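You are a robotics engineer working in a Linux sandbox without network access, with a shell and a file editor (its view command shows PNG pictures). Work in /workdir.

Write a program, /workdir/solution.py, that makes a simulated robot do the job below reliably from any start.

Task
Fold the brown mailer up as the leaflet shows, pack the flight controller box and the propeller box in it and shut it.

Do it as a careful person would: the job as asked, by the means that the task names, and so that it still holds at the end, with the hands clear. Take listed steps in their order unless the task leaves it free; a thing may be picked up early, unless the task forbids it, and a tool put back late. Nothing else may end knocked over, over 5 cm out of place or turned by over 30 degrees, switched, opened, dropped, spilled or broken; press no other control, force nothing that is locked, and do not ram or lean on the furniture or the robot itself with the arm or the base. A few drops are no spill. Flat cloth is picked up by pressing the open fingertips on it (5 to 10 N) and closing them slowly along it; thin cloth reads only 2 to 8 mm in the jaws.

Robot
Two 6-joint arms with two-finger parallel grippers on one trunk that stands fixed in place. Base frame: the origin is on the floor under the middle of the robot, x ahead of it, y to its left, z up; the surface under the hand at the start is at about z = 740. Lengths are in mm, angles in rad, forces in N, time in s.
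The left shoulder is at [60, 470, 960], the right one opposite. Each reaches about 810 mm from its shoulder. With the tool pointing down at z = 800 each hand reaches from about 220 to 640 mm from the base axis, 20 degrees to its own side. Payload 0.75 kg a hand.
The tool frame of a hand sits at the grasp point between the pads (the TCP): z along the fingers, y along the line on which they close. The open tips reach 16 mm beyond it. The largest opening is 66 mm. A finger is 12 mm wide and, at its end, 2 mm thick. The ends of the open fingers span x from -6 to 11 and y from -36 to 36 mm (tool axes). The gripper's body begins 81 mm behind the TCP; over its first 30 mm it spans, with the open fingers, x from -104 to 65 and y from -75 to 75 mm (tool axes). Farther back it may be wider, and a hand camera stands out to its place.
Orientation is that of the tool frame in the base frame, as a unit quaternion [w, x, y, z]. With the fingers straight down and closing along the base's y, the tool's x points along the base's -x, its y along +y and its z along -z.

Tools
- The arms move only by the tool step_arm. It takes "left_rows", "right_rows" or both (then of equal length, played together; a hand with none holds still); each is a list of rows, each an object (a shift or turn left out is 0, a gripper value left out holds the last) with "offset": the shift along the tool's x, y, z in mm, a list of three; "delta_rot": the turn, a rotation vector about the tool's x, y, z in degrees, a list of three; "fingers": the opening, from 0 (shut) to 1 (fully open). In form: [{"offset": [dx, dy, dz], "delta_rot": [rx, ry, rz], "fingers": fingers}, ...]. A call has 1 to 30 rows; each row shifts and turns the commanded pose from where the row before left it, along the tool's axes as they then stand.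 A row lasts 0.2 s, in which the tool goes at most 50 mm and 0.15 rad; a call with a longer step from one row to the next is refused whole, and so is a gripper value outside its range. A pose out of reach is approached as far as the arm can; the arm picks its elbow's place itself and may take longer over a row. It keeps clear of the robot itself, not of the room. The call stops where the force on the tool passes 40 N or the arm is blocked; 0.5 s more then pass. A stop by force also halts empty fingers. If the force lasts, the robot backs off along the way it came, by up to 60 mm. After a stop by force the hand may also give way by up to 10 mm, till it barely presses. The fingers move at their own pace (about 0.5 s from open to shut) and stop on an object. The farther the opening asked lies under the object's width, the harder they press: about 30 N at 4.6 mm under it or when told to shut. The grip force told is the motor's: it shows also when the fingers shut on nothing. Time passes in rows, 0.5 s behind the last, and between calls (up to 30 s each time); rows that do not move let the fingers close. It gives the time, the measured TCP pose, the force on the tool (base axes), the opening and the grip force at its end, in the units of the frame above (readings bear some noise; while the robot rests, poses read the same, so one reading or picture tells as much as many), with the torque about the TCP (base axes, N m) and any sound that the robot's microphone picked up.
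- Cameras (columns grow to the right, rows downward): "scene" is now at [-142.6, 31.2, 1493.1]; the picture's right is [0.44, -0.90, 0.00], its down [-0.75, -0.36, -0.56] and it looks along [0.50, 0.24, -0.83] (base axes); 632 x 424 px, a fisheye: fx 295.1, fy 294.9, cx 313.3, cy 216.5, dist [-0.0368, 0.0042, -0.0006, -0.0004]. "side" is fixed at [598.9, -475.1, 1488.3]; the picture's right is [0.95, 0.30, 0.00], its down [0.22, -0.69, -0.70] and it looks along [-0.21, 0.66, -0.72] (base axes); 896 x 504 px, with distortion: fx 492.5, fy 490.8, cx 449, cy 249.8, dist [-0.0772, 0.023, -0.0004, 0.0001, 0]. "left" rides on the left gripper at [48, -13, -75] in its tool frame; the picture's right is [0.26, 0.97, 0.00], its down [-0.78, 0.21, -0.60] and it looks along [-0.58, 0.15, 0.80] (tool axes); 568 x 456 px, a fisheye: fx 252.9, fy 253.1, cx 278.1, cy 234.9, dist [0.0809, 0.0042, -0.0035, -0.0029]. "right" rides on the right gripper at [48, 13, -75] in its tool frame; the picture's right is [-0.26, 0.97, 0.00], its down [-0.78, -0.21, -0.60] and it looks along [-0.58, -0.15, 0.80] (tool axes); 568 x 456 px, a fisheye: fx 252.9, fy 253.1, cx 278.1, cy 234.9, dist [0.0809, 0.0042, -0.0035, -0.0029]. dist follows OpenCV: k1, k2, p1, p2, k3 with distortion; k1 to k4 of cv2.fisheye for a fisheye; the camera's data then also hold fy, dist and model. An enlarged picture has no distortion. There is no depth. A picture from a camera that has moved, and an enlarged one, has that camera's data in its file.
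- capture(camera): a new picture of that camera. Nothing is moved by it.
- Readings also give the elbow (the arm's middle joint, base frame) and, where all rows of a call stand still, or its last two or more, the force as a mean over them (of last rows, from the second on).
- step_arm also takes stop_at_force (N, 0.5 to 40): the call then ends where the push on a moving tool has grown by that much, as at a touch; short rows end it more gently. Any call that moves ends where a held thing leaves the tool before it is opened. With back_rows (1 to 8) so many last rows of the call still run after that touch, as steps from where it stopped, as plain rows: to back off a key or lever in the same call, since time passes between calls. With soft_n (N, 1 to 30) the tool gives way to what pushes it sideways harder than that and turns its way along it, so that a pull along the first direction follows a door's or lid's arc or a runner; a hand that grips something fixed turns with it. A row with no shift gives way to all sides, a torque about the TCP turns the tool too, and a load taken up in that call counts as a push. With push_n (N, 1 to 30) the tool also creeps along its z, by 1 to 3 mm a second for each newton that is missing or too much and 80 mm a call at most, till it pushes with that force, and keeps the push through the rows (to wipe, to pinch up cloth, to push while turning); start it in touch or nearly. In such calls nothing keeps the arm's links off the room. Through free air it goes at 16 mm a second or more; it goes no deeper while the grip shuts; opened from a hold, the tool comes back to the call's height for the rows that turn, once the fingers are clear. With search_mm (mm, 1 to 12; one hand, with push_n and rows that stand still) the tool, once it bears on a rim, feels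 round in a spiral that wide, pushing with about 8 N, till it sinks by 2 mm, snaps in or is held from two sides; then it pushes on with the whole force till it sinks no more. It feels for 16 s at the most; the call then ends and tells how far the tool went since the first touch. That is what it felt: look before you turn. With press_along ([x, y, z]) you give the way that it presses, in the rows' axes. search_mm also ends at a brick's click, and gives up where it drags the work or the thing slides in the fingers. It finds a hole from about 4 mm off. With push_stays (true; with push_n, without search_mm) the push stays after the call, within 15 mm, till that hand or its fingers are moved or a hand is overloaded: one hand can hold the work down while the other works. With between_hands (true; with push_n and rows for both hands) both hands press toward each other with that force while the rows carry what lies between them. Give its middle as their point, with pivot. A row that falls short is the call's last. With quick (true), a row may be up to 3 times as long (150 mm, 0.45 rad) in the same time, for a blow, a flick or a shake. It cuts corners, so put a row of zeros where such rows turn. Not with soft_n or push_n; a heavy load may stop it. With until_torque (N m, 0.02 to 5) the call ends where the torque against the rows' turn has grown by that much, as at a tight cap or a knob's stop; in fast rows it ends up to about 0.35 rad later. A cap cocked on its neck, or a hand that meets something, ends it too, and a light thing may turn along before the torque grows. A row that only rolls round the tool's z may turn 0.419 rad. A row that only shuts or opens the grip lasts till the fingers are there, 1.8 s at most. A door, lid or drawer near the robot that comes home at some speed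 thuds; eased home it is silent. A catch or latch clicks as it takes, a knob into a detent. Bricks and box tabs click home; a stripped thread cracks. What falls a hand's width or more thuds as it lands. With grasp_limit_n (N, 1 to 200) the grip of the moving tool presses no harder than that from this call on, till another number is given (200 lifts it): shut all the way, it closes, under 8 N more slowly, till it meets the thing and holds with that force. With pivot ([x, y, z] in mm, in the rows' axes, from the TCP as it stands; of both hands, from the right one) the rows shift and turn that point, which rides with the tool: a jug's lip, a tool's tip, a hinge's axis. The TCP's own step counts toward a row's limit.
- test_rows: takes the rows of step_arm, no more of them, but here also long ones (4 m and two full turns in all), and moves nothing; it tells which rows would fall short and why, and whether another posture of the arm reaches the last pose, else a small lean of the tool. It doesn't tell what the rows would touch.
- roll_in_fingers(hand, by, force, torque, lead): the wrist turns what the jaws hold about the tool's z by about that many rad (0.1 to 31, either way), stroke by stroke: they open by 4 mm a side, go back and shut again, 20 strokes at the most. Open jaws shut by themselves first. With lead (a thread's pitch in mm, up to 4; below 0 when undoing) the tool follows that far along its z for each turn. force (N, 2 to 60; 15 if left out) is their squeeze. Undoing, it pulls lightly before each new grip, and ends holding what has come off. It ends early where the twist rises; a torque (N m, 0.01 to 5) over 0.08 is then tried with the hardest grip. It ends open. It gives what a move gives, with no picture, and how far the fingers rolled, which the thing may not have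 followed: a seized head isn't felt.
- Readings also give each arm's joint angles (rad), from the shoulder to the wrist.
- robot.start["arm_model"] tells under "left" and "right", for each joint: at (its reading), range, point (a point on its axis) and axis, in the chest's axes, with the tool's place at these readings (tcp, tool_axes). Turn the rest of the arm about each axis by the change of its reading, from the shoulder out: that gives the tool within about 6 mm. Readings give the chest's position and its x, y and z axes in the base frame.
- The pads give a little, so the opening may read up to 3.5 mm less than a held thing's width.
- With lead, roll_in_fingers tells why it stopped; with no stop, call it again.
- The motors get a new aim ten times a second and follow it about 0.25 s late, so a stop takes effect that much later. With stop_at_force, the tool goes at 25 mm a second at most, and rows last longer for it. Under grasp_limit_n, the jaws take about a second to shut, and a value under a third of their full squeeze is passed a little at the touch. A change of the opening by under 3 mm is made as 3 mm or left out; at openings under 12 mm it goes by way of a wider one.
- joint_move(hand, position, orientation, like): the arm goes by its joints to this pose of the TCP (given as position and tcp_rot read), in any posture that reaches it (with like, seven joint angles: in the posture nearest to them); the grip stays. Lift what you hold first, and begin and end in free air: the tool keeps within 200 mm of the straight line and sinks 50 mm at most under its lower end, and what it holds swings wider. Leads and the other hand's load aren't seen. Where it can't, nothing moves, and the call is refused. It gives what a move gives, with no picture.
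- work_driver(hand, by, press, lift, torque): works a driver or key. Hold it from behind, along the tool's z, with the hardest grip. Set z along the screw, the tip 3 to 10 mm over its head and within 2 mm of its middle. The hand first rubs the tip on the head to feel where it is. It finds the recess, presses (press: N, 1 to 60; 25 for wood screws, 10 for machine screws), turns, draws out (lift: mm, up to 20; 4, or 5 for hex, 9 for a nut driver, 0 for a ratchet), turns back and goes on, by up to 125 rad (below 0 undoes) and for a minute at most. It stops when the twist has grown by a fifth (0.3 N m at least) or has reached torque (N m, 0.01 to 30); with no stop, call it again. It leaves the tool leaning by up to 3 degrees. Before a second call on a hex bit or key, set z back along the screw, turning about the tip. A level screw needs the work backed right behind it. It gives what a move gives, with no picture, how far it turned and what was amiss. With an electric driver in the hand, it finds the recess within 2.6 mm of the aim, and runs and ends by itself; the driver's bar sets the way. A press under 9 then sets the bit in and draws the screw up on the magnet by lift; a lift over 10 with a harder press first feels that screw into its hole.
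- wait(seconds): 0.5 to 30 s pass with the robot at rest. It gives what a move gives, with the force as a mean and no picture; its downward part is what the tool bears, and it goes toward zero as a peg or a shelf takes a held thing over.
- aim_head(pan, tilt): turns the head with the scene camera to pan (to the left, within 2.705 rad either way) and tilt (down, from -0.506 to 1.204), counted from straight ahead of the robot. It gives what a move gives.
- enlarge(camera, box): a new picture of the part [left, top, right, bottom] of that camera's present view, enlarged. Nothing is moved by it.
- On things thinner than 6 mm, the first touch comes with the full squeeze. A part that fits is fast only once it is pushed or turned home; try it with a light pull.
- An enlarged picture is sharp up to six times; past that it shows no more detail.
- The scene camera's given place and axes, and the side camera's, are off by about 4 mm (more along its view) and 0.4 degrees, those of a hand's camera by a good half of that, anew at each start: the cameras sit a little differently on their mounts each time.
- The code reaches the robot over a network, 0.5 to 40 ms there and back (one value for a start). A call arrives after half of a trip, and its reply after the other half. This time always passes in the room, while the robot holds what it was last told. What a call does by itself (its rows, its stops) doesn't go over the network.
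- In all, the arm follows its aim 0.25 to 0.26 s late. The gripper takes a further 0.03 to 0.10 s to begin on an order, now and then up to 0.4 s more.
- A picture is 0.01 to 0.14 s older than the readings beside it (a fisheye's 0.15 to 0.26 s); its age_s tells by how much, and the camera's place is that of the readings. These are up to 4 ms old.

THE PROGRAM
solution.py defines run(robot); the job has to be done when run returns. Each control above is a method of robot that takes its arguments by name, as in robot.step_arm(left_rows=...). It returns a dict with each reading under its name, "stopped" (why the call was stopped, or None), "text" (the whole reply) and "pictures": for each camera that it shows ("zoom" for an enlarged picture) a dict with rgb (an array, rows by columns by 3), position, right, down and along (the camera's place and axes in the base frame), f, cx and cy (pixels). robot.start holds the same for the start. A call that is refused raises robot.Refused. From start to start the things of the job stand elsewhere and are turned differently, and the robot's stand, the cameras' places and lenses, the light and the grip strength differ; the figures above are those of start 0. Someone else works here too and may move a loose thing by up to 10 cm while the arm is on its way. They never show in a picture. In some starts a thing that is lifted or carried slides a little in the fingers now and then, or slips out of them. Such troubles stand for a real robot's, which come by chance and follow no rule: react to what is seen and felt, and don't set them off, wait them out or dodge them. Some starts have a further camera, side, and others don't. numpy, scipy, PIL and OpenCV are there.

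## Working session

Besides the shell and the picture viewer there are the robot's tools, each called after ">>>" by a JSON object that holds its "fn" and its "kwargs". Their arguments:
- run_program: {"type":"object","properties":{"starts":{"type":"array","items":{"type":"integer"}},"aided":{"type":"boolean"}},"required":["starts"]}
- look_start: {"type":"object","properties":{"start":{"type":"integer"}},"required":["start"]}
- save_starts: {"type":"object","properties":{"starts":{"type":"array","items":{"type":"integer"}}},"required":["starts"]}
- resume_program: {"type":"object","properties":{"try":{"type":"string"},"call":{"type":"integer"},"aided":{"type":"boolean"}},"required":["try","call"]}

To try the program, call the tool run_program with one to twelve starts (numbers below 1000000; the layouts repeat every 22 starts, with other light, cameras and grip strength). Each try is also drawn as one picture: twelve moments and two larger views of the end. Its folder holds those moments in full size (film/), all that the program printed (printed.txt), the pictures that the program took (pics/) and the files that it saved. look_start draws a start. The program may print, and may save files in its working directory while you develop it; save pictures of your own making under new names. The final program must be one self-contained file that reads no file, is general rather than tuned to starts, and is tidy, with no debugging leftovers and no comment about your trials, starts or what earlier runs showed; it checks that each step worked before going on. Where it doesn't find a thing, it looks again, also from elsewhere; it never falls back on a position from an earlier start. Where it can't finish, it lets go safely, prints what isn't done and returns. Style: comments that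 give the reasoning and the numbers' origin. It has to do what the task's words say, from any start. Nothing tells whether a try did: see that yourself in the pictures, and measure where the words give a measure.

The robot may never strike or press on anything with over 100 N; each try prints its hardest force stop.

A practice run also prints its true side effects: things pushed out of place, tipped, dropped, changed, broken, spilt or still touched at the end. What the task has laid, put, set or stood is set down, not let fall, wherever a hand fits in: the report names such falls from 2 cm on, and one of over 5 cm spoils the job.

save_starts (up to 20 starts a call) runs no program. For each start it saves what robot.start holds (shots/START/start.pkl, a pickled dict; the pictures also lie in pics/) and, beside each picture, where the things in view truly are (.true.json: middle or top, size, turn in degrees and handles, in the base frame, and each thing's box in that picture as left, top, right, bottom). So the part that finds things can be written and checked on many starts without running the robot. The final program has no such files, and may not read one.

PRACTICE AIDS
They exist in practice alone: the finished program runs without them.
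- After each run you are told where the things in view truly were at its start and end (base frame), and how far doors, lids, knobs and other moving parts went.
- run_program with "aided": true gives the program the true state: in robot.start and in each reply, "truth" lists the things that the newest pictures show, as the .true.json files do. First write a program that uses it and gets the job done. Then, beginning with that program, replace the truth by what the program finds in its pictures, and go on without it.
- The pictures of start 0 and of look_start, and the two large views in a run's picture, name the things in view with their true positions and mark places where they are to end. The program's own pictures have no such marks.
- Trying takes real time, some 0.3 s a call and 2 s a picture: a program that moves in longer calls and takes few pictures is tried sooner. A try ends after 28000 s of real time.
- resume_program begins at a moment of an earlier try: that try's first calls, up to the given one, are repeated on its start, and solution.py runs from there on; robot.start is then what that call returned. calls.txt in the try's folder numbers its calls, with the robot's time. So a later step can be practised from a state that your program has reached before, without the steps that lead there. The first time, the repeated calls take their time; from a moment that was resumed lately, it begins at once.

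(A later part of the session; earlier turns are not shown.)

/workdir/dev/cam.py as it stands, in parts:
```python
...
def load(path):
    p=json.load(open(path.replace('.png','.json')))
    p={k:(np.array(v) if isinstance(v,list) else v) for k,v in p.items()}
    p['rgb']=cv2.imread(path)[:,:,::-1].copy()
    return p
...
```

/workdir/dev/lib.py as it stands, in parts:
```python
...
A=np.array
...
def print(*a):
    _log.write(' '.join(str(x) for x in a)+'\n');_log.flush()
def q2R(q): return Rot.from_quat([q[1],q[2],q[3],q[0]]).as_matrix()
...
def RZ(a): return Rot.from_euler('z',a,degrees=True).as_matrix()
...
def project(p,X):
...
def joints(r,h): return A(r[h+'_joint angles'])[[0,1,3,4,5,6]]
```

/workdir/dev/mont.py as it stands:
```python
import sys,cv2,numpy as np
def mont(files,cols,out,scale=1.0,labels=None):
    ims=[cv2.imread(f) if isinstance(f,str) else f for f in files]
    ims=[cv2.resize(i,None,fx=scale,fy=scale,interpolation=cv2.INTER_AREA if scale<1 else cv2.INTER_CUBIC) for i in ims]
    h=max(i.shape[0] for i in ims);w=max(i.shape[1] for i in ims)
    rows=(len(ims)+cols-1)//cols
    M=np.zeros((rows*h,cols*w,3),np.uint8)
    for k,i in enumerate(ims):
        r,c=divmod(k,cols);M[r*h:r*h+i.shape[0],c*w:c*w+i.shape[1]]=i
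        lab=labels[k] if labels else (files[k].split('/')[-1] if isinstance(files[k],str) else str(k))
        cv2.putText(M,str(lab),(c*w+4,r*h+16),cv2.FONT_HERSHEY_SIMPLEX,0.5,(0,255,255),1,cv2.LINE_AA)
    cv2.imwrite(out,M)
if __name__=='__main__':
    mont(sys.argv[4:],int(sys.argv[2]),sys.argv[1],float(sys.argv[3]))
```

```bash
cd /workdir; cat > dev/flat.py <<'E'
from scipy.optimize import least_squares
from scipy.ndimage import map_coordinates, gaussian_filter
HALF=[(0,-109.5),(7,-112.4),(10,-119.4),(90.5,-119.4),(90.5,-117.5),(117,-115.8),(142.5,-101.7),(142.5,-64),(138.5,-59.8),(137.5,-58),(157,-58),(157,-54.2),(224,-51.2),
      (224,-40),(227.3,-38),(227.3,-20),(224,-18.5),(224,18.5),(227.3,20),(227.3,38),(224,40),(224,51.2),(157,54.2),(157,58),(137.5,58),(138.5,59.8),(142.5,64),(142.5,101.7),(117,115.8),(90.5,117.5),(90.5,119.4),
      (82.5,119.4),(82.5,122.5),(92,124),(102,129.5),(115,141),(127,155),(136,168.5),(136,203.5),(82.5,222.5),(82.5,229),(77.5,229),(77.5,262),(75.7,271),(70.5,279),(62.7,284),(53.5,286),(0,286)]
OUT=A(HALF+[(-x,y) for x,y in HALF[-2:0:-1]],float)
def outline_pts(step=6):
    P=[];T=[]
    for a,b in zip(OUT,np.roll(OUT,-1,0)):
        L=np.linalg.norm(b-a)
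        if L<8: continue
        n=max(1,int(L/step))
        for t in (np.arange(n)+.5)/n: P.append(a+(b-a)*t);T.append((b-a)/L)
    P,T=A(P),A(T);return np.c_[P,np.full(len(P),2.8)],np.c_[T[:,1],-T[:,0],0*T[:,0]]
def fit_flat(pic,M,radii=(30,16,8,4,3)):
    """returns the pose (t,R) of the blank as this camera sees it (6 dof), rms, n"""
    rgb=pic['rgb'].astype(np.float32);S=gaussian_filter(rgb[...,0]-rgb[...,2],0.7);V=rgb.mean(2)
    X,N=outline_pts();t,R=M[0].copy(),M[1].copy();H,W=S.shape
    for rad in radii:
      for it in range(2):
        uv=project(pic,X@R.T+t);T3=np.c_[-N[:,1],N[:,0],N[:,2]]
        tg=project(pic,(X+T3)@R.T+t)-uv;n=np.c_[tg[:,1],-tg[:,0]];n/=np.linalg.norm(n,axis=1)[:,None]
        n*=np.sign(np.sum(n*(project(pic,(X+N)@R.T+t)-uv),1))[:,None]
        s=np.arange(-rad-4,rad+4.01,.5);G=uv[:,None]+s[None,:,None]*n[:,None]
        pr=map_coordinates(S,[G[...,1],G[...,0]],order=1);pv=map_coordinates(V,[G[...,1],G[...,0]],order=1)
        g=pr[:,6:-10]-pr[:,10:-6];g=g*(pv[:,16:]>45)*(pr[:,:-16]>45)
        k=np.argmax(g*(1-.3*(s[8:-8]/rad)**2),1);i=np.arange(len(k));kk=np.clip(k,1,g.shape[1]-2)
        a,b_,c=g[i,kk-1],g[i,kk],g[i,kk+1];d=s[8:-8][kk]+.25*np.clip((a-c)/np.minimum(a-2*b_+c,-1e-6),-2,2)
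        ok=(g[i,k]>18)&(uv[:,0]>4)&(uv[:,0]<W-5)&(uv[:,1]>4)&(uv[:,1]<H-5)
        if ok.sum()<20: return None
        tgt=(uv+d[:,None]*n)[ok];c0=pic['position']
        def pose(x):
            Q=Rot.from_rotvec(x[:3]).as_matrix();return Q@(t-c0)+c0+x[3:],Q@R
        def f(x):
            tt,RR=pose(x);return np.r_[np.sum((project(pic,X[ok]@RR.T+tt)-tgt)*n[ok],1),x[:3]*10,x[3:]*(rad/60)]
        r=least_squares(f,np.zeros(6),loss='cauchy',f_scale=max(.5,rad/6),x_scale=[.01]*3+[3]*3);t,R=pose(r.x)
    e=np.abs(r.fun[:-6]);return (t,R),np.median(e),int((e<1).sum())
E
cat > dev/id2.py <<'E'
import sys,os;os.chdir('/tmp');sys.path.insert(0,'/workdir/dev')
exec(open('/workdir/dev/lib.py').read());exec(open('/workdir/dev/flat.py').read())
from builtins import print
from mont import mont
out=[];ims=[]
for run,yaw in (('012_start7',-92.2),('012_start10',-94.4)):
  D=pickle.load(open(f'/workdir/runs/{run}/data.pkl','rb'));M=(D['M'][0],RZ(yaw))
  for d in D['data']:
    if d['pic'] is None: continue
    h=d['h'];r=d['r'];res=fit_flat(d['pic'],M)
    if res is None: print('none');continue
    (t,R),e,n=res
    Q=M[1]@R.T;Rm=q2R(r[h+'_tcp_rot']);Pm=A(r[h+'_position'])+16*Rm[:,2];Pt=Q@(Pm-t)+M[0]
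    rv=np.degrees(Rot.from_matrix(Q).as_rotvec())
    out.append(dict(run=run,h=h,q=joints(r,h),Pm=Pm,Rm=Rm,Pt=Pt,Q=Q,e=e,n=n,tq=r[h+'_wrist_torque']))
    if run=='012_start10': print(h[0],joints(r,h).round(1),f'e{e:.2f} n{n:3d}','dP',Pt-Pm,'rot(tool)',Rm.T@rv)
    if len(out)%9==0:
        im=d['pic']['rgb'][...,::-1].copy();cv2.polylines(im,[(project(d['pic'],np.c_[OUT,np.full(len(OUT),2.8)]@R.T+t)*16).astype(np.int32)],True,(0,0,255),1,cv2.LINE_AA,4);ims.append(im)
pickle.dump(out,open('/workdir/dev/cal.pkl','wb'));mont(ims[:8],4,'/workdir/view/a.png',0.7)
E
timeout 300 python3 dev/id2.py
```

```text
l [ 0.5  0.4  2.   0.6  0.4 -0.5] e0.12 n121 dP [-2.  10.7  8.7] rot(tool) [-1.4 -0.6  1.2]
l [ 0.7  0.4  1.9  1.   0.6 -0.9] e0.16 n113 dP [ 4.9 13.8 -1.8] rot(tool) [-2.1 -0.2  0.4]
l [ 0.7  0.4  1.9  1.   0.6 -0.9] e0.16 n102 dP [4.1 8.8 2.3] rot(tool) [-1.  -0.7  1. ]
l [ 0.5  0.2  1.9  0.3  0.7 -0.8] e0.15 n133 dP [-2.6 -8.4  4.3] rot(tool) [ 0.2 -1.9 -0.3]
l [0.8 0.4 1.9 0.8 0.5 0.5] e0.13 n136 dP [0.8 6.  2.9] rot(tool) [ 0.4 -0.9  1.6]
l [0.8 0.5 1.9 0.8 0.5 0.5] e0.12 n127 dP [0.6 4.9 4.4] rot(tool) [ 0.5 -1.2  1.1]
l [0.8 0.5 1.6 0.3 0.6 1.4] e0.13 n116 dP [-8.1  3.8  1.4] rot(tool) [0.8 0.8 1.3]
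l [ 0.7  0.6  1.5 -0.1  1.1  0.9] e0.17 n 95 dP [-1.1 -6.7  5.8] rot(tool) [ 2.3 -0.2  0. ]
l [ 0.7  0.6  1.5 -0.1  1.1  0.9] e0.18 n 85 dP [-2.7  1.1  4.3] rot(tool) [ 0.8 -0.4  1.2]
l [1.  0.6 1.6 0.4 0.6 1.3] e0.13 n132 dP [3.5 9.6 3.8] rot(tool) [ 0.3 -0.6  1.7]
l [ 0.6  0.3  2.1  0.4  0.3 -0.5] e0.16 n106 dP [-2.9 -1.5  4.8] rot(tool) [-0.7 -0.3 -0. ]
l [ 0.6  0.3  2.1  0.4  0.3 -0.6] e0.12 n100 dP [-1.2  4.   7.4] rot(tool) [-1.  -0.8  1.2]
l [ 0.8  0.5  1.9 -0.4  0.7  1.2] e0.13 n 97 dP [-2.9  0.6  5.2] rot(tool) [ 1.7 -0.6  2.6]
l [ 0.9  0.5  2.  -1.8  0.3  1.9] e0.10 n112 dP [-7.5  7.5  0.1] rot(tool) [-0.1  1.9 -1.7]
l [ 0.9  0.5  2.  -1.9  0.3  1.9] e0.13 n108 dP [-6.7  3.4  1.2] rot(tool) [0.8 0.7 1.1]
l [ 0.9  0.3  1.8 -0.2  1.1  2.2] e0.10 n109 dP [-2.8 -5.   1.6] rot(tool) [ 1.6 -0.3  3.2]
l [ 0.8  0.3  1.8 -0.1  1.   0.2] e0.12 n104 dP [-2.   0.6  4.1] rot(tool) [-0.2 -1.1 -0.6]
l [ 0.7  0.3  1.8 -0.1  1.   0.2] e0.10 n102 dP [-1.8 -1.7  4.1] rot(tool) [ 0.1 -1.   1.2]
l [ 0.7  0.3  1.9  0.5  0.8 -0.9] e0.17 n134 dP [3.9 4.  4.8] rot(tool) [-2.1 -0.   0. ]
l [ 0.8  0.4  1.7 -0.1  0.9  1.2] e0.17 n128 dP [-3.7  0.6  4.8] rot(tool) [1.8 0.2 3. ]
l [ 0.8  0.4  1.7 -0.   0.9  1.2] e0.16 n128 dP [-4.1 -0.2  4.4] rot(tool) [ 0.9 -0.6  1.3]
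l [0.7 0.6 1.4 0.7 0.8 0.2] e0.16 n 82 dP [-0.8 11.5  1.1] rot(tool) [-1.2 -1.   0.7]
l [0.6 0.6 1.5 0.4 1.  0.8] e0.15 n113 dP [ 0.5 -4.5  7.5] rot(tool) [ 2.  -1.   2.5]
l [0.6 0.6 1.5 0.4 1.  0.8] e0.12 n120 dP [1.6 0.9 3.7] rot(tool) [ 0.9 -0.7  1.2]
r [1.  0.4 1.7 0.2 0.3 1.4] e0.10 n142 dP [ 2.1 -6.8  4.9] rot(tool) [-0.6 -0.1 -1.1]
r [1.  0.7 1.3 0.3 0.8 1. ] e0.13 n106 dP [2.8 1.2 7.7] rot(tool) [-2.4 -0.5 -0.6]
r [1.  0.8 1.3 0.3 0.8 1. ] e0.11 n 98 dP [ 3.4 -1.   4. ] rot(tool) [-1.7 -0.1 -1.1]
r [ 0.9  0.5  1.8  1.2  0.5 -1. ] e0.11 n139 dP [ 6.1 -3.6  2.5] rot(tool) [ 1.1 -1.5 -1.1]
r [ 1.1  1.   0.8 -0.1  0.7  0.1] e0.10 n 79 dP [-2.4 -4.3  3.9] rot(tool) [-1.9 -1.4 -0.7]
r [ 1.1  1.1  0.7 -0.2  0.8  0.1] e0.12 n 82 dP [-0.5 -1.1  1.7] rot(tool) [-1.  -1.1 -1.5]
r [ 1.2  1.1  0.6 -0.5  0.9  0.8] e0.15 n107 dP [ 0.8 -2.9 -2.3] rot(tool) [-1.9  0.5 -2.5]
r [0.9 0.5 1.6 0.7 0.7 1.6] e0.09 n151 dP [5.5 0.3 3.1] rot(tool) [-1.6  0.2 -2.4]
r [0.9 0.5 1.6 0.7 0.7 1.6] e0.11 n167 dP [ 5.9 -1.7  3.2] rot(tool) [-1.6  0.7 -1.1]
r [0.9 0.7 1.3 0.6 0.6 1.4] e0.13 n168 dP [ 0.4 -5.3  3.3] rot(tool) [-1.1  0.5 -0.8]
r [0.9 0.9 0.8 0.4 1.  1. ] e0.09 n117 dP [ 1.8 -0.4  4.8] rot(tool) [-2.5 -0.  -0.4]
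r [0.9 0.8 0.9 0.5 1.  1. ] e0.10 n118 dP [3.4 0.9 2.8] rot(tool) [-1.9  0.1 -1.6]
r [ 0.9  0.5  1.7  0.8  0.5 -0.1] e0.11 n146 dP [ 5.  -2.2  3.6] rot(tool) [-0.2 -1.6 -1.1]
r [ 1.1  0.8  1.3 -0.5  0.9  2. ] e0.12 n 76 dP [-3.4 -0.   1.5] rot(tool) [-1.4  1.9 -2.5]
r [ 1.1  0.8  1.3 -0.5  0.9  2. ] e0.12 n 76 dP [-2.3 -0.6 -1. ] rot(tool) [-0.4  1.4 -1.6]
r [ 1.   1.   0.9 -0.2  0.5  1.9] e0.12 n 89 dP [ 0.8 -8.7  2.5] rot(tool) [ 0.   0.4 -1.8]
r [1.  1.  0.8 0.4 0.8 1. ] e0.09 n105 dP [ 6.4 -1.4  5.2] rot(tool) [-2.2 -1.  -1.1]
r [1.  1.  0.9 0.4 0.7 1. ] e0.08 n 93 dP [ 4.5 -0.4  2.6] rot(tool) [-1.6 -0.2 -1.3]
r [ 1.1  0.8  1.2 -0.2  0.9  2.3] e0.15 n104 dP [0.4 4.2 0.2] rot(tool) [-0.4  2.1 -2.2]
r [ 1.2  0.8  1.2 -0.5  0.5  1.4] e0.10 n102 dP [-0.4 -4.1  1.1] rot(tool) [-0.6  0.3  0. ]
r [ 1.2  0.8  1.2 -0.5  0.5  1.4] e0.10 n103 dP [-0.2 -0.9  1.9] rot(tool) [-1.2  0.1 -1.2]
r [ 1.1  0.8  1.5 -0.7  0.7  2.4] e0.45 n 39 dP [ 2.8 -2.7 -7.9] rot(tool) [-2.6  1.2 -4.4]
r [0.8 0.9 0.9 0.3 1.1 1. ] e0.16 n 98 dP [1.2 1.2 2.2] rot(tool) [-2.3 -1.  -1.1]
r [0.8 0.9 1.  0.3 1.1 1. ] e0.20 n 98 dP [3.5 1.2 5.1] rot(tool) [-1.9  0.4 -1.6]
```

View /workdir/view/a.png

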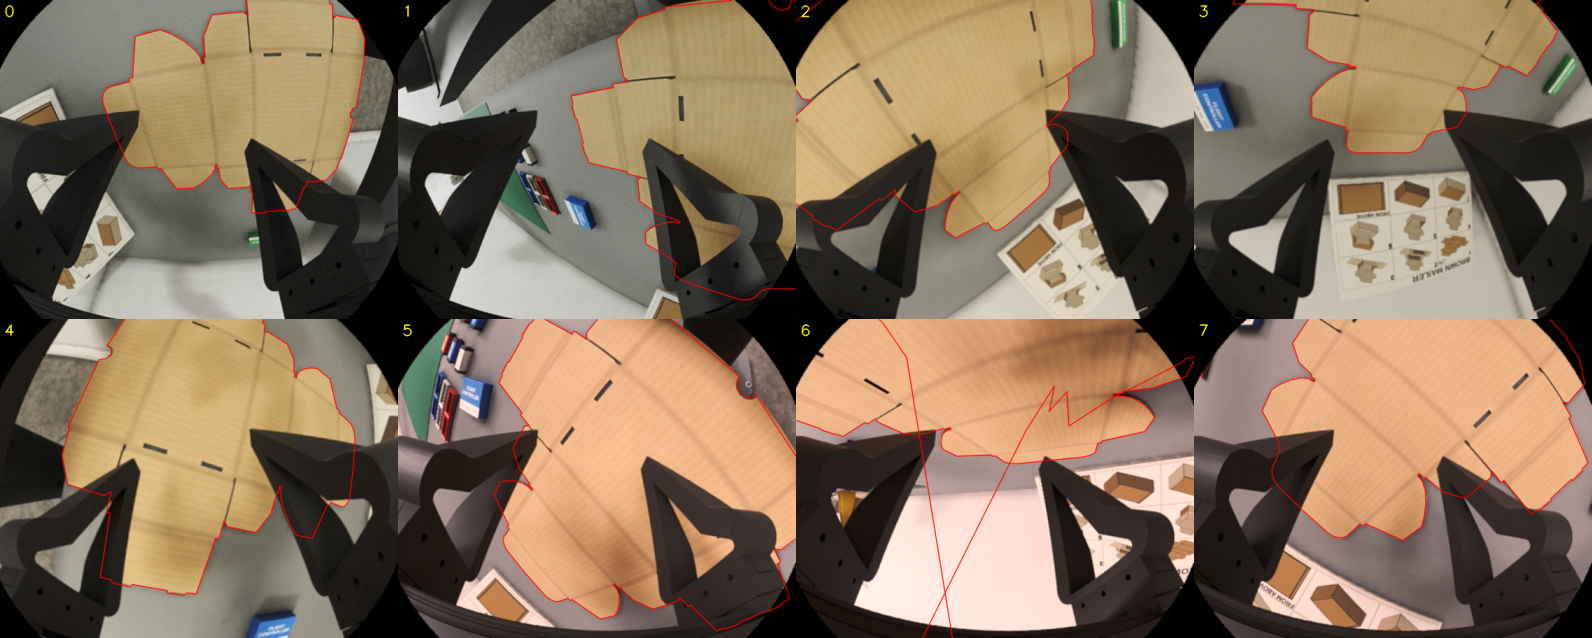

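```bash
cd /workdir; ls; cat dev/lib.py; cat dev/mk.sh dev/v.sh
```

```text
__pycache__
dev
pics
runs
shots
solution.py
start0
view
import numpy as np, cv2, pickle
from scipy.spatial.transform import Rotation as Rot
np.set_printoptions(precision=1,suppress=True,linewidth=200)
A=np.array
import os,threading
def watchdog(sec):
    t=threading.Timer(sec,lambda:os._exit(3));t.daemon=True;t.start()
_log=open('log.txt','w')
def print(*a):
    _log.write(' '.join(str(x) for x in a)+'\n');_log.flush()
def q2R(q): return Rot.from_quat([q[1],q[2],q[3],q[0]]).as_matrix()
def R2q(R):
    q=Rot.from_matrix(R).as_quat(); return [q[3],q[0],q[1],q[2]]
def RX(a): return Rot.from_euler('x',a,degrees=True).as_matrix()
def RY(a): return Rot.from_euler('y',a,degrees=True).as_matrix()
def RZ(a): return Rot.from_euler('z',a,degrees=True).as_matrix()
DOWN=np.diag([-1.,1,-1])
def project(p,X):
    d=np.asarray(X,float)-p['position']
    x,y,z=d@p['right'],d@p['down'],d@p['along']
    fy=p.get('fy',p['f'])
    if p.get('model')=='fisheye':
        r=np.hypot(x,y);th=np.arctan2(r,z);k=p['dist'];t2=th*th
        s=th*(1+t2*(k[0]+t2*(k[1]+t2*(k[2]+t2*k[3]))))/np.maximum(r,1e-9)
        u,v=x*s,y*s
    else:
        z=np.maximum(z,1e-3);u,v=x/z,y/z
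        if 'dist' in p:
            k1,k2,p1,p2,k3=p['dist'];r2=u*u+v*v;g=1+r2*(k1+r2*(k2+r2*k3))
            u,v=u*g+2*p1*u*v+p2*(r2+2*u*u),v*g+p1*(r2+2*v*v)+2*p2*u*v
    return np.stack([p['cx']+p['f']*u,p['cy']+fy*v],-1)
HANDS=('left','right')
class Bot:
    """poses are of the fingertip point (16 mm beyond the TCP)"""
    def __init__(s,robot,cmd=None,watch=600):
        watchdog(watch)
        s.r=robot;s.last=robot.start
        s.cmd=cmd or {h:s.meas(h) for h in HANDS}
        s.cams=dict(robot.start.get('pictures',{}))
        s.M=(np.zeros(3),np.eye(3));s.log=[]
    def meas(s,h):
        R=q2R(s.last[h+'_tcp_rot']);return A(s.last[h+'_position'])+16*R[:,2],R
    def W(s,p,R=None):
        P=s.M[0]+s.M[1]@A(p,float)
        return P if R is None else (P,s.M[1]@R)
    def L(s,P): return s.M[1].T@(P-s.M[0])
    def go(s,left=None,right=None,speed=30,wspeed=8,quiet=False,**kw):
        """left/right: list of (p,R,fingers) in the mailer frame; waypoints of both hands are synchronised"""
        paths={h:w for h,w in zip(HANDS,(left,right)) if w}
        rows={h:[] for h in paths}
        for k in range(max(len(w) for w in paths.values())):
            seg={};n=1
            for h,w in paths.items():
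                wp=w[min(k,len(w)-1)];P,R=s.W(wp[0],wp[1]);P0,R0=s.cmd[h]
                rv=Rot.from_matrix(R0.T@R).as_rotvec()
                n=max(n,np.ceil(np.linalg.norm(P-P0)/speed-1e-6),np.ceil(np.degrees(np.linalg.norm(rv))/wspeed-1e-6))
                seg[h]=(P0,R0,P,rv,wp[2] if len(wp)>2 else None);s.cmd[h]=(P,R)
            n=int(n)
            for h,(P0,R0,P,rv,f) in seg.items():
                Rk=R0;tk=P0-16*R0[:,2]
                for i in range(1,n+1):
                    Rn=R0@Rot.from_rotvec(rv*i/n).as_matrix();tn=P0+(P-P0)*i/n-16*Rn[:,2]
                    row={'offset':(Rk.T@(tn-tk)).tolist(),'delta_rot':np.degrees(rv/n).tolist()}
                    if f is not None: row['fingers']=float(f)
                    rows[h].append(row);Rk,tk=Rn,tn
        n=len(next(iter(rows.values())))
        for i in range(0,n,30):
            s.last=s.r.step_arm(**{h+'_rows':rows[h][i:i+30] for h in rows},**kw)
            extra=[l for l in s.last['text'].split('\n') if not l.startswith(('time_s','left_','right_','stops so far','stopped in','chest','head pan','left joints','right joints'))]
            if s.last['stopped'] or extra: print('   !!',s.last['stopped'],extra)
            if s.last['stopped'] and 'commanded pose is now the measured' in s.last['stopped']:
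                for h in paths: s.cmd[h]=s.meas(h)
                break
        if not quiet:
            for h in paths: s.show(h)
        return s.last
    def show(s,h):
        P,R=s.meas(h);C,RC=s.cmd[h]
        print(f"  t{s.last['time_s']:.0f} {h[0]} at",s.L(P),'err',s.M[1].T@(P-C),'rot',np.degrees(Rot.from_matrix(R@RC.T).as_rotvec()).round(1),'F',s.M[1].T@A(s.last[h+'_contact_force']),'gap',s.last[h+'_finger_gap'])
    def jump(s,h,p,R):
        P,R=s.W(p,R)
        s.last=s.r.joint_move(hand=h,position=(P-16*R[:,2]).tolist(),orientation=R2q(R));s.cmd[h]=(P,R);s.show(h)
    def cap(s,c):
        r=s.r.capture(camera=c);s.cams[c]=r['pictures'][c];s.truth(r);return r['pictures'][c]
    def zoom(s,c,p=(0,0,30),half=150,tag=''):
        cam=s.cams[c];P=s.W(p);u,v=project(cam,P);k=half*cam['f']/np.linalg.norm(P-cam['position'])
        H,W_=cam['rgb'].shape[:2];kx=k*(W_/H if c=='side' else 1)
        r=s.r.enlarge(camera=c,box=[int(max(0,u-kx)),int(max(0,v-k)),int(min(W_,u+kx)),int(min(H,v+k))]);s.truth(r,tag);return r['pictures']['zoom']
    def truth(s,r,tag=''):
        t=r.get('truth')
        if not t: return
        t=t['things'] if isinstance(t,dict) else t
        out=[]
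        for x in t:
            n=x['name']
            if n=='brown mailer': s.true_m=x;out.insert(0,f"M{x['centre']} y{x['yaw']} t{x['tilt']}")
            elif 'now' in x and abs(x['now'])>0.9: out.append(''.join(w[0] for w in n.split()[2:]).upper()+f"={x['now']:.0f}")
        d={x['name'][13:]:x for x in t}
        for side in ('left','right'):
            if side+' outer wall' not in d and side+' wall top' in d:
                v=A(d[side+' wall top']['pivot'])-A(s.true_m['centre']);a=np.radians(s.true_m['yaw']);x=abs(v[0]*np.cos(a)+v[1]*np.sin(a))-93.3
                if v[2]>2: out.append(f"{side[0].upper()}OW~{np.degrees(np.arctan2(v[2],x)):.0f}")
        print(' T',tag,' '.join(out))
    def use_truth(s):
        a=s.true_m['yaw'];c=s.true_m['centre'];s.M=(A([c[0],c[1],740.]),RZ(a))
# tool orientation in the mailer frame: D0 = fingers down, closing along mailer x, hand camera toward the front (-y)
D0=RZ(90)@DOWN
SIDE={'left':-1,'right':1}
def _ry(a): c,s=np.cos(a),np.sin(a);return A([[c,0,s],[0,1,0],[-s,0,c]])
def _rz(a): c,s=np.cos(a),np.sin(a);return A([[c,-s,0],[s,c,0],[0,0,1]])
LIM=A([[-3.054,3.054],[-1.815,1.2217],[0.25,3.106],[-3.054,3.054],[-1.8326,2.199],[-3.054,3.054]])
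def shoulder(h): return A([60,-470*SIDE[h],959.9])
def fk(h,q,full=False):
    """q: waist, shoulder, elbow, roll, pitch, spin (as read); returns fingertip point and axes"""
    s=SIDE[h];S=shoulder(h);R0=_rz(s*q[0]);R1=R0@_ry(q[1]);E=S+R1@A([60,0,300.]);R2=R1@_ry(q[2]);W=E+300*R2[:,2]
    R3=R2@_rz(s*q[3]);R4=R3@_ry(q[4]);R=R4@_rz(s*q[5]);P=W+215.8*R[:,2]
    if not full: return P,R
    ax=[A([0,0,s]),R0[:,1],R0[:,1],s*R2[:,2],R3[:,1],s*R[:,2]];pt=[S,S,E,W,W,W]
    J=A([np.r_[np.cross(a,P-p),a] for a,p in zip(ax,pt)]).T
    return P,R,J,E,W
def ik(h,P,R,near=None):
    s=SIDE[h];d=P-215.8*R[:,2]-shoulder(h);psi=np.arctan2(d[1],d[0]);r=np.hypot(d[0],d[1]);D=np.hypot(r,d[2]);L1=np.hypot(60,300)
    c=(D*D-L1*L1-300**2)/(2*L1*300)
    if c>1: return None
    bend=np.arccos(c);a0=np.arctan2(60,300)
    q1=np.arctan2(r,d[2])-np.arctan2(300*np.sin(bend),L1+300*np.cos(bend))-a0;q2=bend+a0
    M=(_rz(psi)@_ry(q1+q2)).T@R
    b=np.arccos(np.clip(M[2,2],-1,1));a=np.arctan2(M[1,2],M[0,2]);g=np.arctan2(M[2,1],-M[2,0])
    w=lambda x:(x+np.pi)%(2*np.pi)-np.pi
    qs=[A([s*psi,q1,q2,s*a,b,s*g]),A([s*psi,q1,q2,s*w(a+np.pi),-b,s*w(g+np.pi)])]
    if near is None: return qs[0]
    return min(qs,key=lambda q:np.abs(q-near)[3:].sum())
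def reach_ok(q,m=0.03): return q is not None and np.all(q>LIM[:,0]+m) and np.all(q<LIM[:,1]-m)
def joints(r,h): return A(r[h+'_joint angles'])[[0,1,3,4,5,6]]
#!/bin/bash
cd /workdir; cat dev/lib.py "$@" > solution.py; python3 -m py_compile solution.py && date
#!/bin/bash
# montage of zoom pictures of the newest run: v.sh cols scale [first] [count]
cd /workdir; d=$(ls -dt runs/*/ | head -1); cd $d/pics
python3 /workdir/dev/mont.py /workdir/view/a.png $1 $2 $(ls *zoom.png | tail -n +${3:-1} | head -${4:-99}); echo $d; date; cat $(find /workdir/$d -name log.txt)
```

```bash
cd /workdir; cat dev/flat.py; cat dev/mont.py; cat dev/cam.py; ls runs; cat start0/pics/000_scene.json; cat shots/0/pics/*scene*.true.json | head -c 5000
```

```text
from scipy.optimize import least_squares
from scipy.ndimage import map_coordinates, gaussian_filter
HALF=[(0,-109.5),(7,-112.4),(10,-119.4),(90.5,-119.4),(90.5,-117.5),(117,-115.8),(142.5,-101.7),(142.5,-64),(138.5,-59.8),(137.5,-58),(157,-58),(157,-54.2),(224,-51.2),
      (224,-40),(227.3,-38),(227.3,-20),(224,-18.5),(224,18.5),(227.3,20),(227.3,38),(224,40),(224,51.2),(157,54.2),(157,58),(137.5,58),(138.5,59.8),(142.5,64),(142.5,101.7),(117,115.8),(90.5,117.5),(90.5,119.4),
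      (82.5,119.4),(82.5,122.5),(92,124),(102,129.5),(115,141),(127,155),(136,168.5),(136,203.5),(82.5,222.5),(82.5,229),(77.5,229),(77.5,262),(75.7,271),(70.5,279),(62.7,284),(53.5,286),(0,286)]
OUT=A(HALF+[(-x,y) for x,y in HALF[-2:0:-1]],float)
def outline_pts(step=6):
    P=[];T=[]
    for a,b in zip(OUT,np.roll(OUT,-1,0)):
        L=np.linalg.norm(b-a)
        if L<8: continue
        n=max(1,int(L/step))
        for t in (np.arange(n)+.5)/n: P.append(a+(b-a)*t);T.append((b-a)/L)
    P,T=A(P),A(T);return np.c_[P,np.full(len(P),2.8)],np.c_[T[:,1],-T[:,0],0*T[:,0]]
def fit_flat(pic,M,radii=(30,16,8,4,3)):
    """returns the pose (t,R) of the blank as this camera sees it (6 dof), rms, n"""
    rgb=pic['rgb'].astype(np.float32);S=gaussian_filter(rgb[...,0]-rgb[...,2],0.7);V=rgb.mean(2)
    X,N=outline_pts();t,R=M[0].copy(),M[1].copy();H,W=S.shape
    for rad in radii:
      for it in range(2):
        uv=project(pic,X@R.T+t);T3=np.c_[-N[:,1],N[:,0],N[:,2]]
        tg=project(pic,(X+T3)@R.T+t)-uv;n=np.c_[tg[:,1],-tg[:,0]];n/=np.linalg.norm(n,axis=1)[:,None]
        n*=np.sign(np.sum(n*(project(pic,(X+N)@R.T+t)-uv),1))[:,None]
        s=np.arange(-rad-4,rad+4.01,.5);G=uv[:,None]+s[None,:,None]*n[:,None]
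        pr=map_coordinates(S,[G[...,1],G[...,0]],order=1);pv=map_coordinates(V,[G[...,1],G[...,0]],order=1)
        g=pr[:,6:-10]-pr[:,10:-6];g=g*(pv[:,16:]>45)*(pr[:,:-16]>45)
        k=np.argmax(g*(1-.3*(s[8:-8]/rad)**2),1);i=np.arange(len(k));kk=np.clip(k,1,g.shape[1]-2)
        a,b_,c=g[i,kk-1],g[i,kk],g[i,kk+1];d=s[8:-8][kk]+.25*np.clip((a-c)/np.minimum(a-2*b_+c,-1e-6),-2,2)
        ok=(g[i,k]>18)&(uv[:,0]>4)&(uv[:,0]<W-5)&(uv[:,1]>4)&(uv[:,1]<H-5)
        if ok.sum()<20: return None
        tgt=(uv+d[:,None]*n)[ok];c0=pic['position']
        def pose(x):
            Q=Rot.from_rotvec(x[:3]).as_matrix();return Q@(t-c0)+c0+x[3:],Q@R
        def f(x):
            tt,RR=pose(x);return np.r_[np.sum((project(pic,X[ok]@RR.T+tt)-tgt)*n[ok],1),x[:3]*10,x[3:]*(rad/60)]
        r=least_squares(f,np.zeros(6),loss='cauchy',f_scale=max(.5,rad/6),x_scale=[.01]*3+[3]*3);t,R=pose(r.x)
    e=np.abs(r.fun[:-6]);return (t,R),np.median(e),int((e<1).sum())
import sys,cv2,numpy as np
def mont(files,cols,out,scale=1.0,labels=None):
    ims=[cv2.imread(f) if isinstance(f,str) else f for f in files]
    ims=[cv2.resize(i,None,fx=scale,fy=scale,interpolation=cv2.INTER_AREA if scale<1 else cv2.INTER_CUBIC) for i in ims]
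    h=max(i.shape[0] for i in ims);w=max(i.shape[1] for i in ims)
    rows=(len(ims)+cols-1)//cols
    M=np.zeros((rows*h,cols*w,3),np.uint8)
    for k,i in enumerate(ims):
        r,c=divmod(k,cols);M[r*h:r*h+i.shape[0],c*w:c*w+i.shape[1]]=i
        lab=labels[k] if labels else (files[k].split('/')[-1] if isinstance(files[k],str) else str(k))
        cv2.putText(M,str(lab),(c*w+4,r*h+16),cv2.FONT_HERSHEY_SIMPLEX,0.5,(0,255,255),1,cv2.LINE_AA)
    cv2.imwrite(out,M)
if __name__=='__main__':
    mont(sys.argv[4:],int(sys.argv[2]),sys.argv[1],float(sys.argv[3]))
import numpy as np,cv2,json
def load(path):
    p=json.load(open(path.replace('.png','.json')))
    p={k:(np.array(v) if isinstance(v,list) else v) for k,v in p.items()}
    p['rgb']=cv2.imread(path)[:,:,::-1].copy()
    return p
def project(p,X):
    d=np.asarray(X,float)-p['position']
    x,y,z=d@p['right'],d@p['down'],d@p['along']
    fy=p.get('fy',p['f'])
    if p.get('model')=='fisheye':
        r=np.hypot(x,y);th=np.arctan2(r,z);k=p['dist'];t2=th*th
        s=th*(1+t2*(k[0]+t2*(k[1]+t2*(k[2]+t2*k[3]))))/np.maximum(r,1e-9)
        u,v=x*s,y*s
    else:
        z=np.maximum(z,1e-3);u,v=x/z,y/z
        if 'dist' in p:
            k1,k2,p1,p2,k3=p['dist'];r2=u*u+v*v;g=1+r2*(k1+r2*(k2+r2*k3))
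            u,v=u*g+2*p1*u*v+p2*(r2+2*u*u),v*g+p1*(r2+2*v*v)+2*p2*u*v
    return np.stack([p['cx']+p['f']*u,p['cy']+fy*v],-1)
def ortho(p,c,yaw,xr,yr,z,res):
    xs=np.arange(xr[0],xr[1],res);ys=np.arange(yr[1],yr[0],-res)
    X,Y=np.meshgrid(xs,ys);a=np.radians(yaw)
    P=np.stack([c[0]+np.cos(a)*X-np.sin(a)*Y,c[1]+np.sin(a)*X+np.cos(a)*Y,np.full_like(X,z,dtype=float)],-1)
    uv=project(p,P).astype(np.float32)
    return cv2.remap(p['rgb'],uv[...,0],uv[...,1],cv2.INTER_CUBIC)
003_start0
004_start0
005_start0
006_start0
007_start0
008_start0
009_start0
010_start0
011_start0
011_start7
012_start0
012_start10
012_start21
012_start7
{"position": [-142.6, 31.2, 1493.1], "right": [0.4368, -0.8996, 0.0], "down": [-0.7477, -0.3631, -0.556], "along": [0.5002, 0.2429, -0.8312], "f": 295.1, "cx": 313.3, "cy": 216.5, "fy": 294.9, "dist": [-0.0368, 0.0042, -0.0006, -0.0004], "model": "fisheye", "age_s": 0.229}{"time_s": 0.0, "things": [{"name": "brown mailer", "centre": [330.0, 68.0, 741.0], "size": [186.0, 113.0, 3.0], "yaw": -88.0, "tilt": 0, "foot_top_z": [740.0, 743.0], "box": [337, 208, 407, 261]}, {"name": "flight controller box", "centre": [538.0, -115.0, 749.0], "size": [68.0, 52.0, 18.0], "yaw": 69.0, "tilt": 0, "foot_top_z": [740.0, 758.0], "box": [431, 192, 455, 215]}, {"name": "brown mailer inside", "top": [334.0, 69.0, 743.0], "size": [142.0, 86.0], "yaw": -88.0}, {"name": "propeller box", "centre": [361.0, 431.0, 749.0], "size": [92.0, 40.0, 18.0], "yaw": -167.0, "tilt": 0, "foot_top_z": [740.0, 758.0], "box": [263, 170, 283, 196]}, {"name": "brown mailer right front ear", "centre": [248.0, -50.0, 741.0], "handles": [[253.0, -69.0, 741.0]], "moves": "turns", "axis": [-1.0, -0.04, 0.0], "pivot": [245.0, -25.0, 741.0], "now": -0.0, "shut_open": [90.0, 0.0], "box": [391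, 260, 412, 281]}, {"name": "brown mailer left inner wall", "centre": [321.0, 262.0, 741.0], "handles": [[320.0, 286.0, 741.0]], "moves": "turns", "axis": [1.0, 0.04, 0.0], "pivot": [323.0, 231.0, 741.0], "now": 0.0, "shut_open": [90.0, 0.0], "box": [298, 196, 330, 229]}, {"name": "brown mailer right outer wall", "centre": [335.0, -56.0, 741.0], "moves": "turns", "axis": [-1.0, -0.04, 0.0], "pivot": [334.0, -25.0, 741.0], "now": -0.0, "shut_open": [90.0, 0.0], "box": [396, 229, 426, 268]}, {"name": "brown mailer left wall top", "centre": [323.0, 228.0, 741.0], "moves": "turns", "axis": [1.0, 0.04, 0.0], "pivot": [323.0, 225.0, 741.0], "now": 0.0, "shut_open": [90.0, 0.0], "box": [316, 202, 331, 229]}, {"name": "brown mailer right wall top", "centre": [336.0, -91.0, 741.0], "moves": "turns", "axis": [-1.0, -0.04, 0.0], "pivot": [336.0, -88.0, 741.0], "now": 0.0, "shut_open": [90.0, 0.0], "box": [418, 237, 427, 267]}, {"name": "brown mailer left outer wall", "centre": [324.0, 193.0, 741.0], "moves": "turns", "axis": [1.0, 0.04, 0.0], "pivot": [326.0, 162.0, 741.0], "now": -0.0, "shut_open": [90.0, 0.0], "box": [317, 202, 350, 238]}, {"name": "brown mailer left back ear", "centre": [411.0, 187.0, 741.0], "handles": [[406.0, 206.0, 741.0]], "moves": "turns", "axis": [1.0, 0.04, 0.0], "pivot": [414.0, 162.0, 741.0], "now": 0.0, "shut_open": [90.0, 0.0], "box": [336, 192, 358, 208]}, {"name": "brown mailer right inner wall", "centre": [338.0, -126.0, 741.0], "handles": [[339.0, -149.0, 741.0]], "moves": "turns", "axis": [-1.0, -0.04, 0.0], "pivot": [337.0, -95.0, 741.0], "now": 0.0, "shut_open": [90.0, 0.0], "box": [419, 236, 444, 274]}, {"name": "brown mailer front wall", "centre": [242.0, 65.0, 741.0], "moves": "turns", "axis": [-0.04, 1.0, 0.0], "pivot": [273.0, 66.0, 741.0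], "now": -0.0, "shut_open": [90.0, 0.0], "box": [332, 237, 397, 278]}, {"name": "brown mailer right back ear", "centre": [421.0, -43.0, 741.0], "handles": [[418.0, -62.0, 741.0]], "moves": "turns", "axis": [-1.0, -0.04, 0.0], "pivot": [422.0, -18.0, 741.0], "now": 0.0, "shut_open": [90.0, 0.0], "box": [406, 214, 424, 233]}, {"name": "brown mailer left front ear", "centre": [238.0, 179.0, 741.0], "handles": [[241.0, 199.0, 741.0]], "moves": "turns", "axis": [1.0, 0.04, 0.0], "pivot": [237.0, 154.0, 741.0], "now": -0.0, "shut_open": [90.0, 0.0], "box": [316, 233, 338, 251]}, {"name": "brown mailer left lid wing", "centre": [500.0, 181.0, 741.0], "handles": [[510.0, 204.0, 741.0]], "moves": "turns", "axis": [1.0, 0.04, 0.0], "pivot": [499.0, 158.0, 741.0], "now": 0.0, "shut_open": [90.0, 0.0], "box": [349, 173, 369, 194]}]}
```

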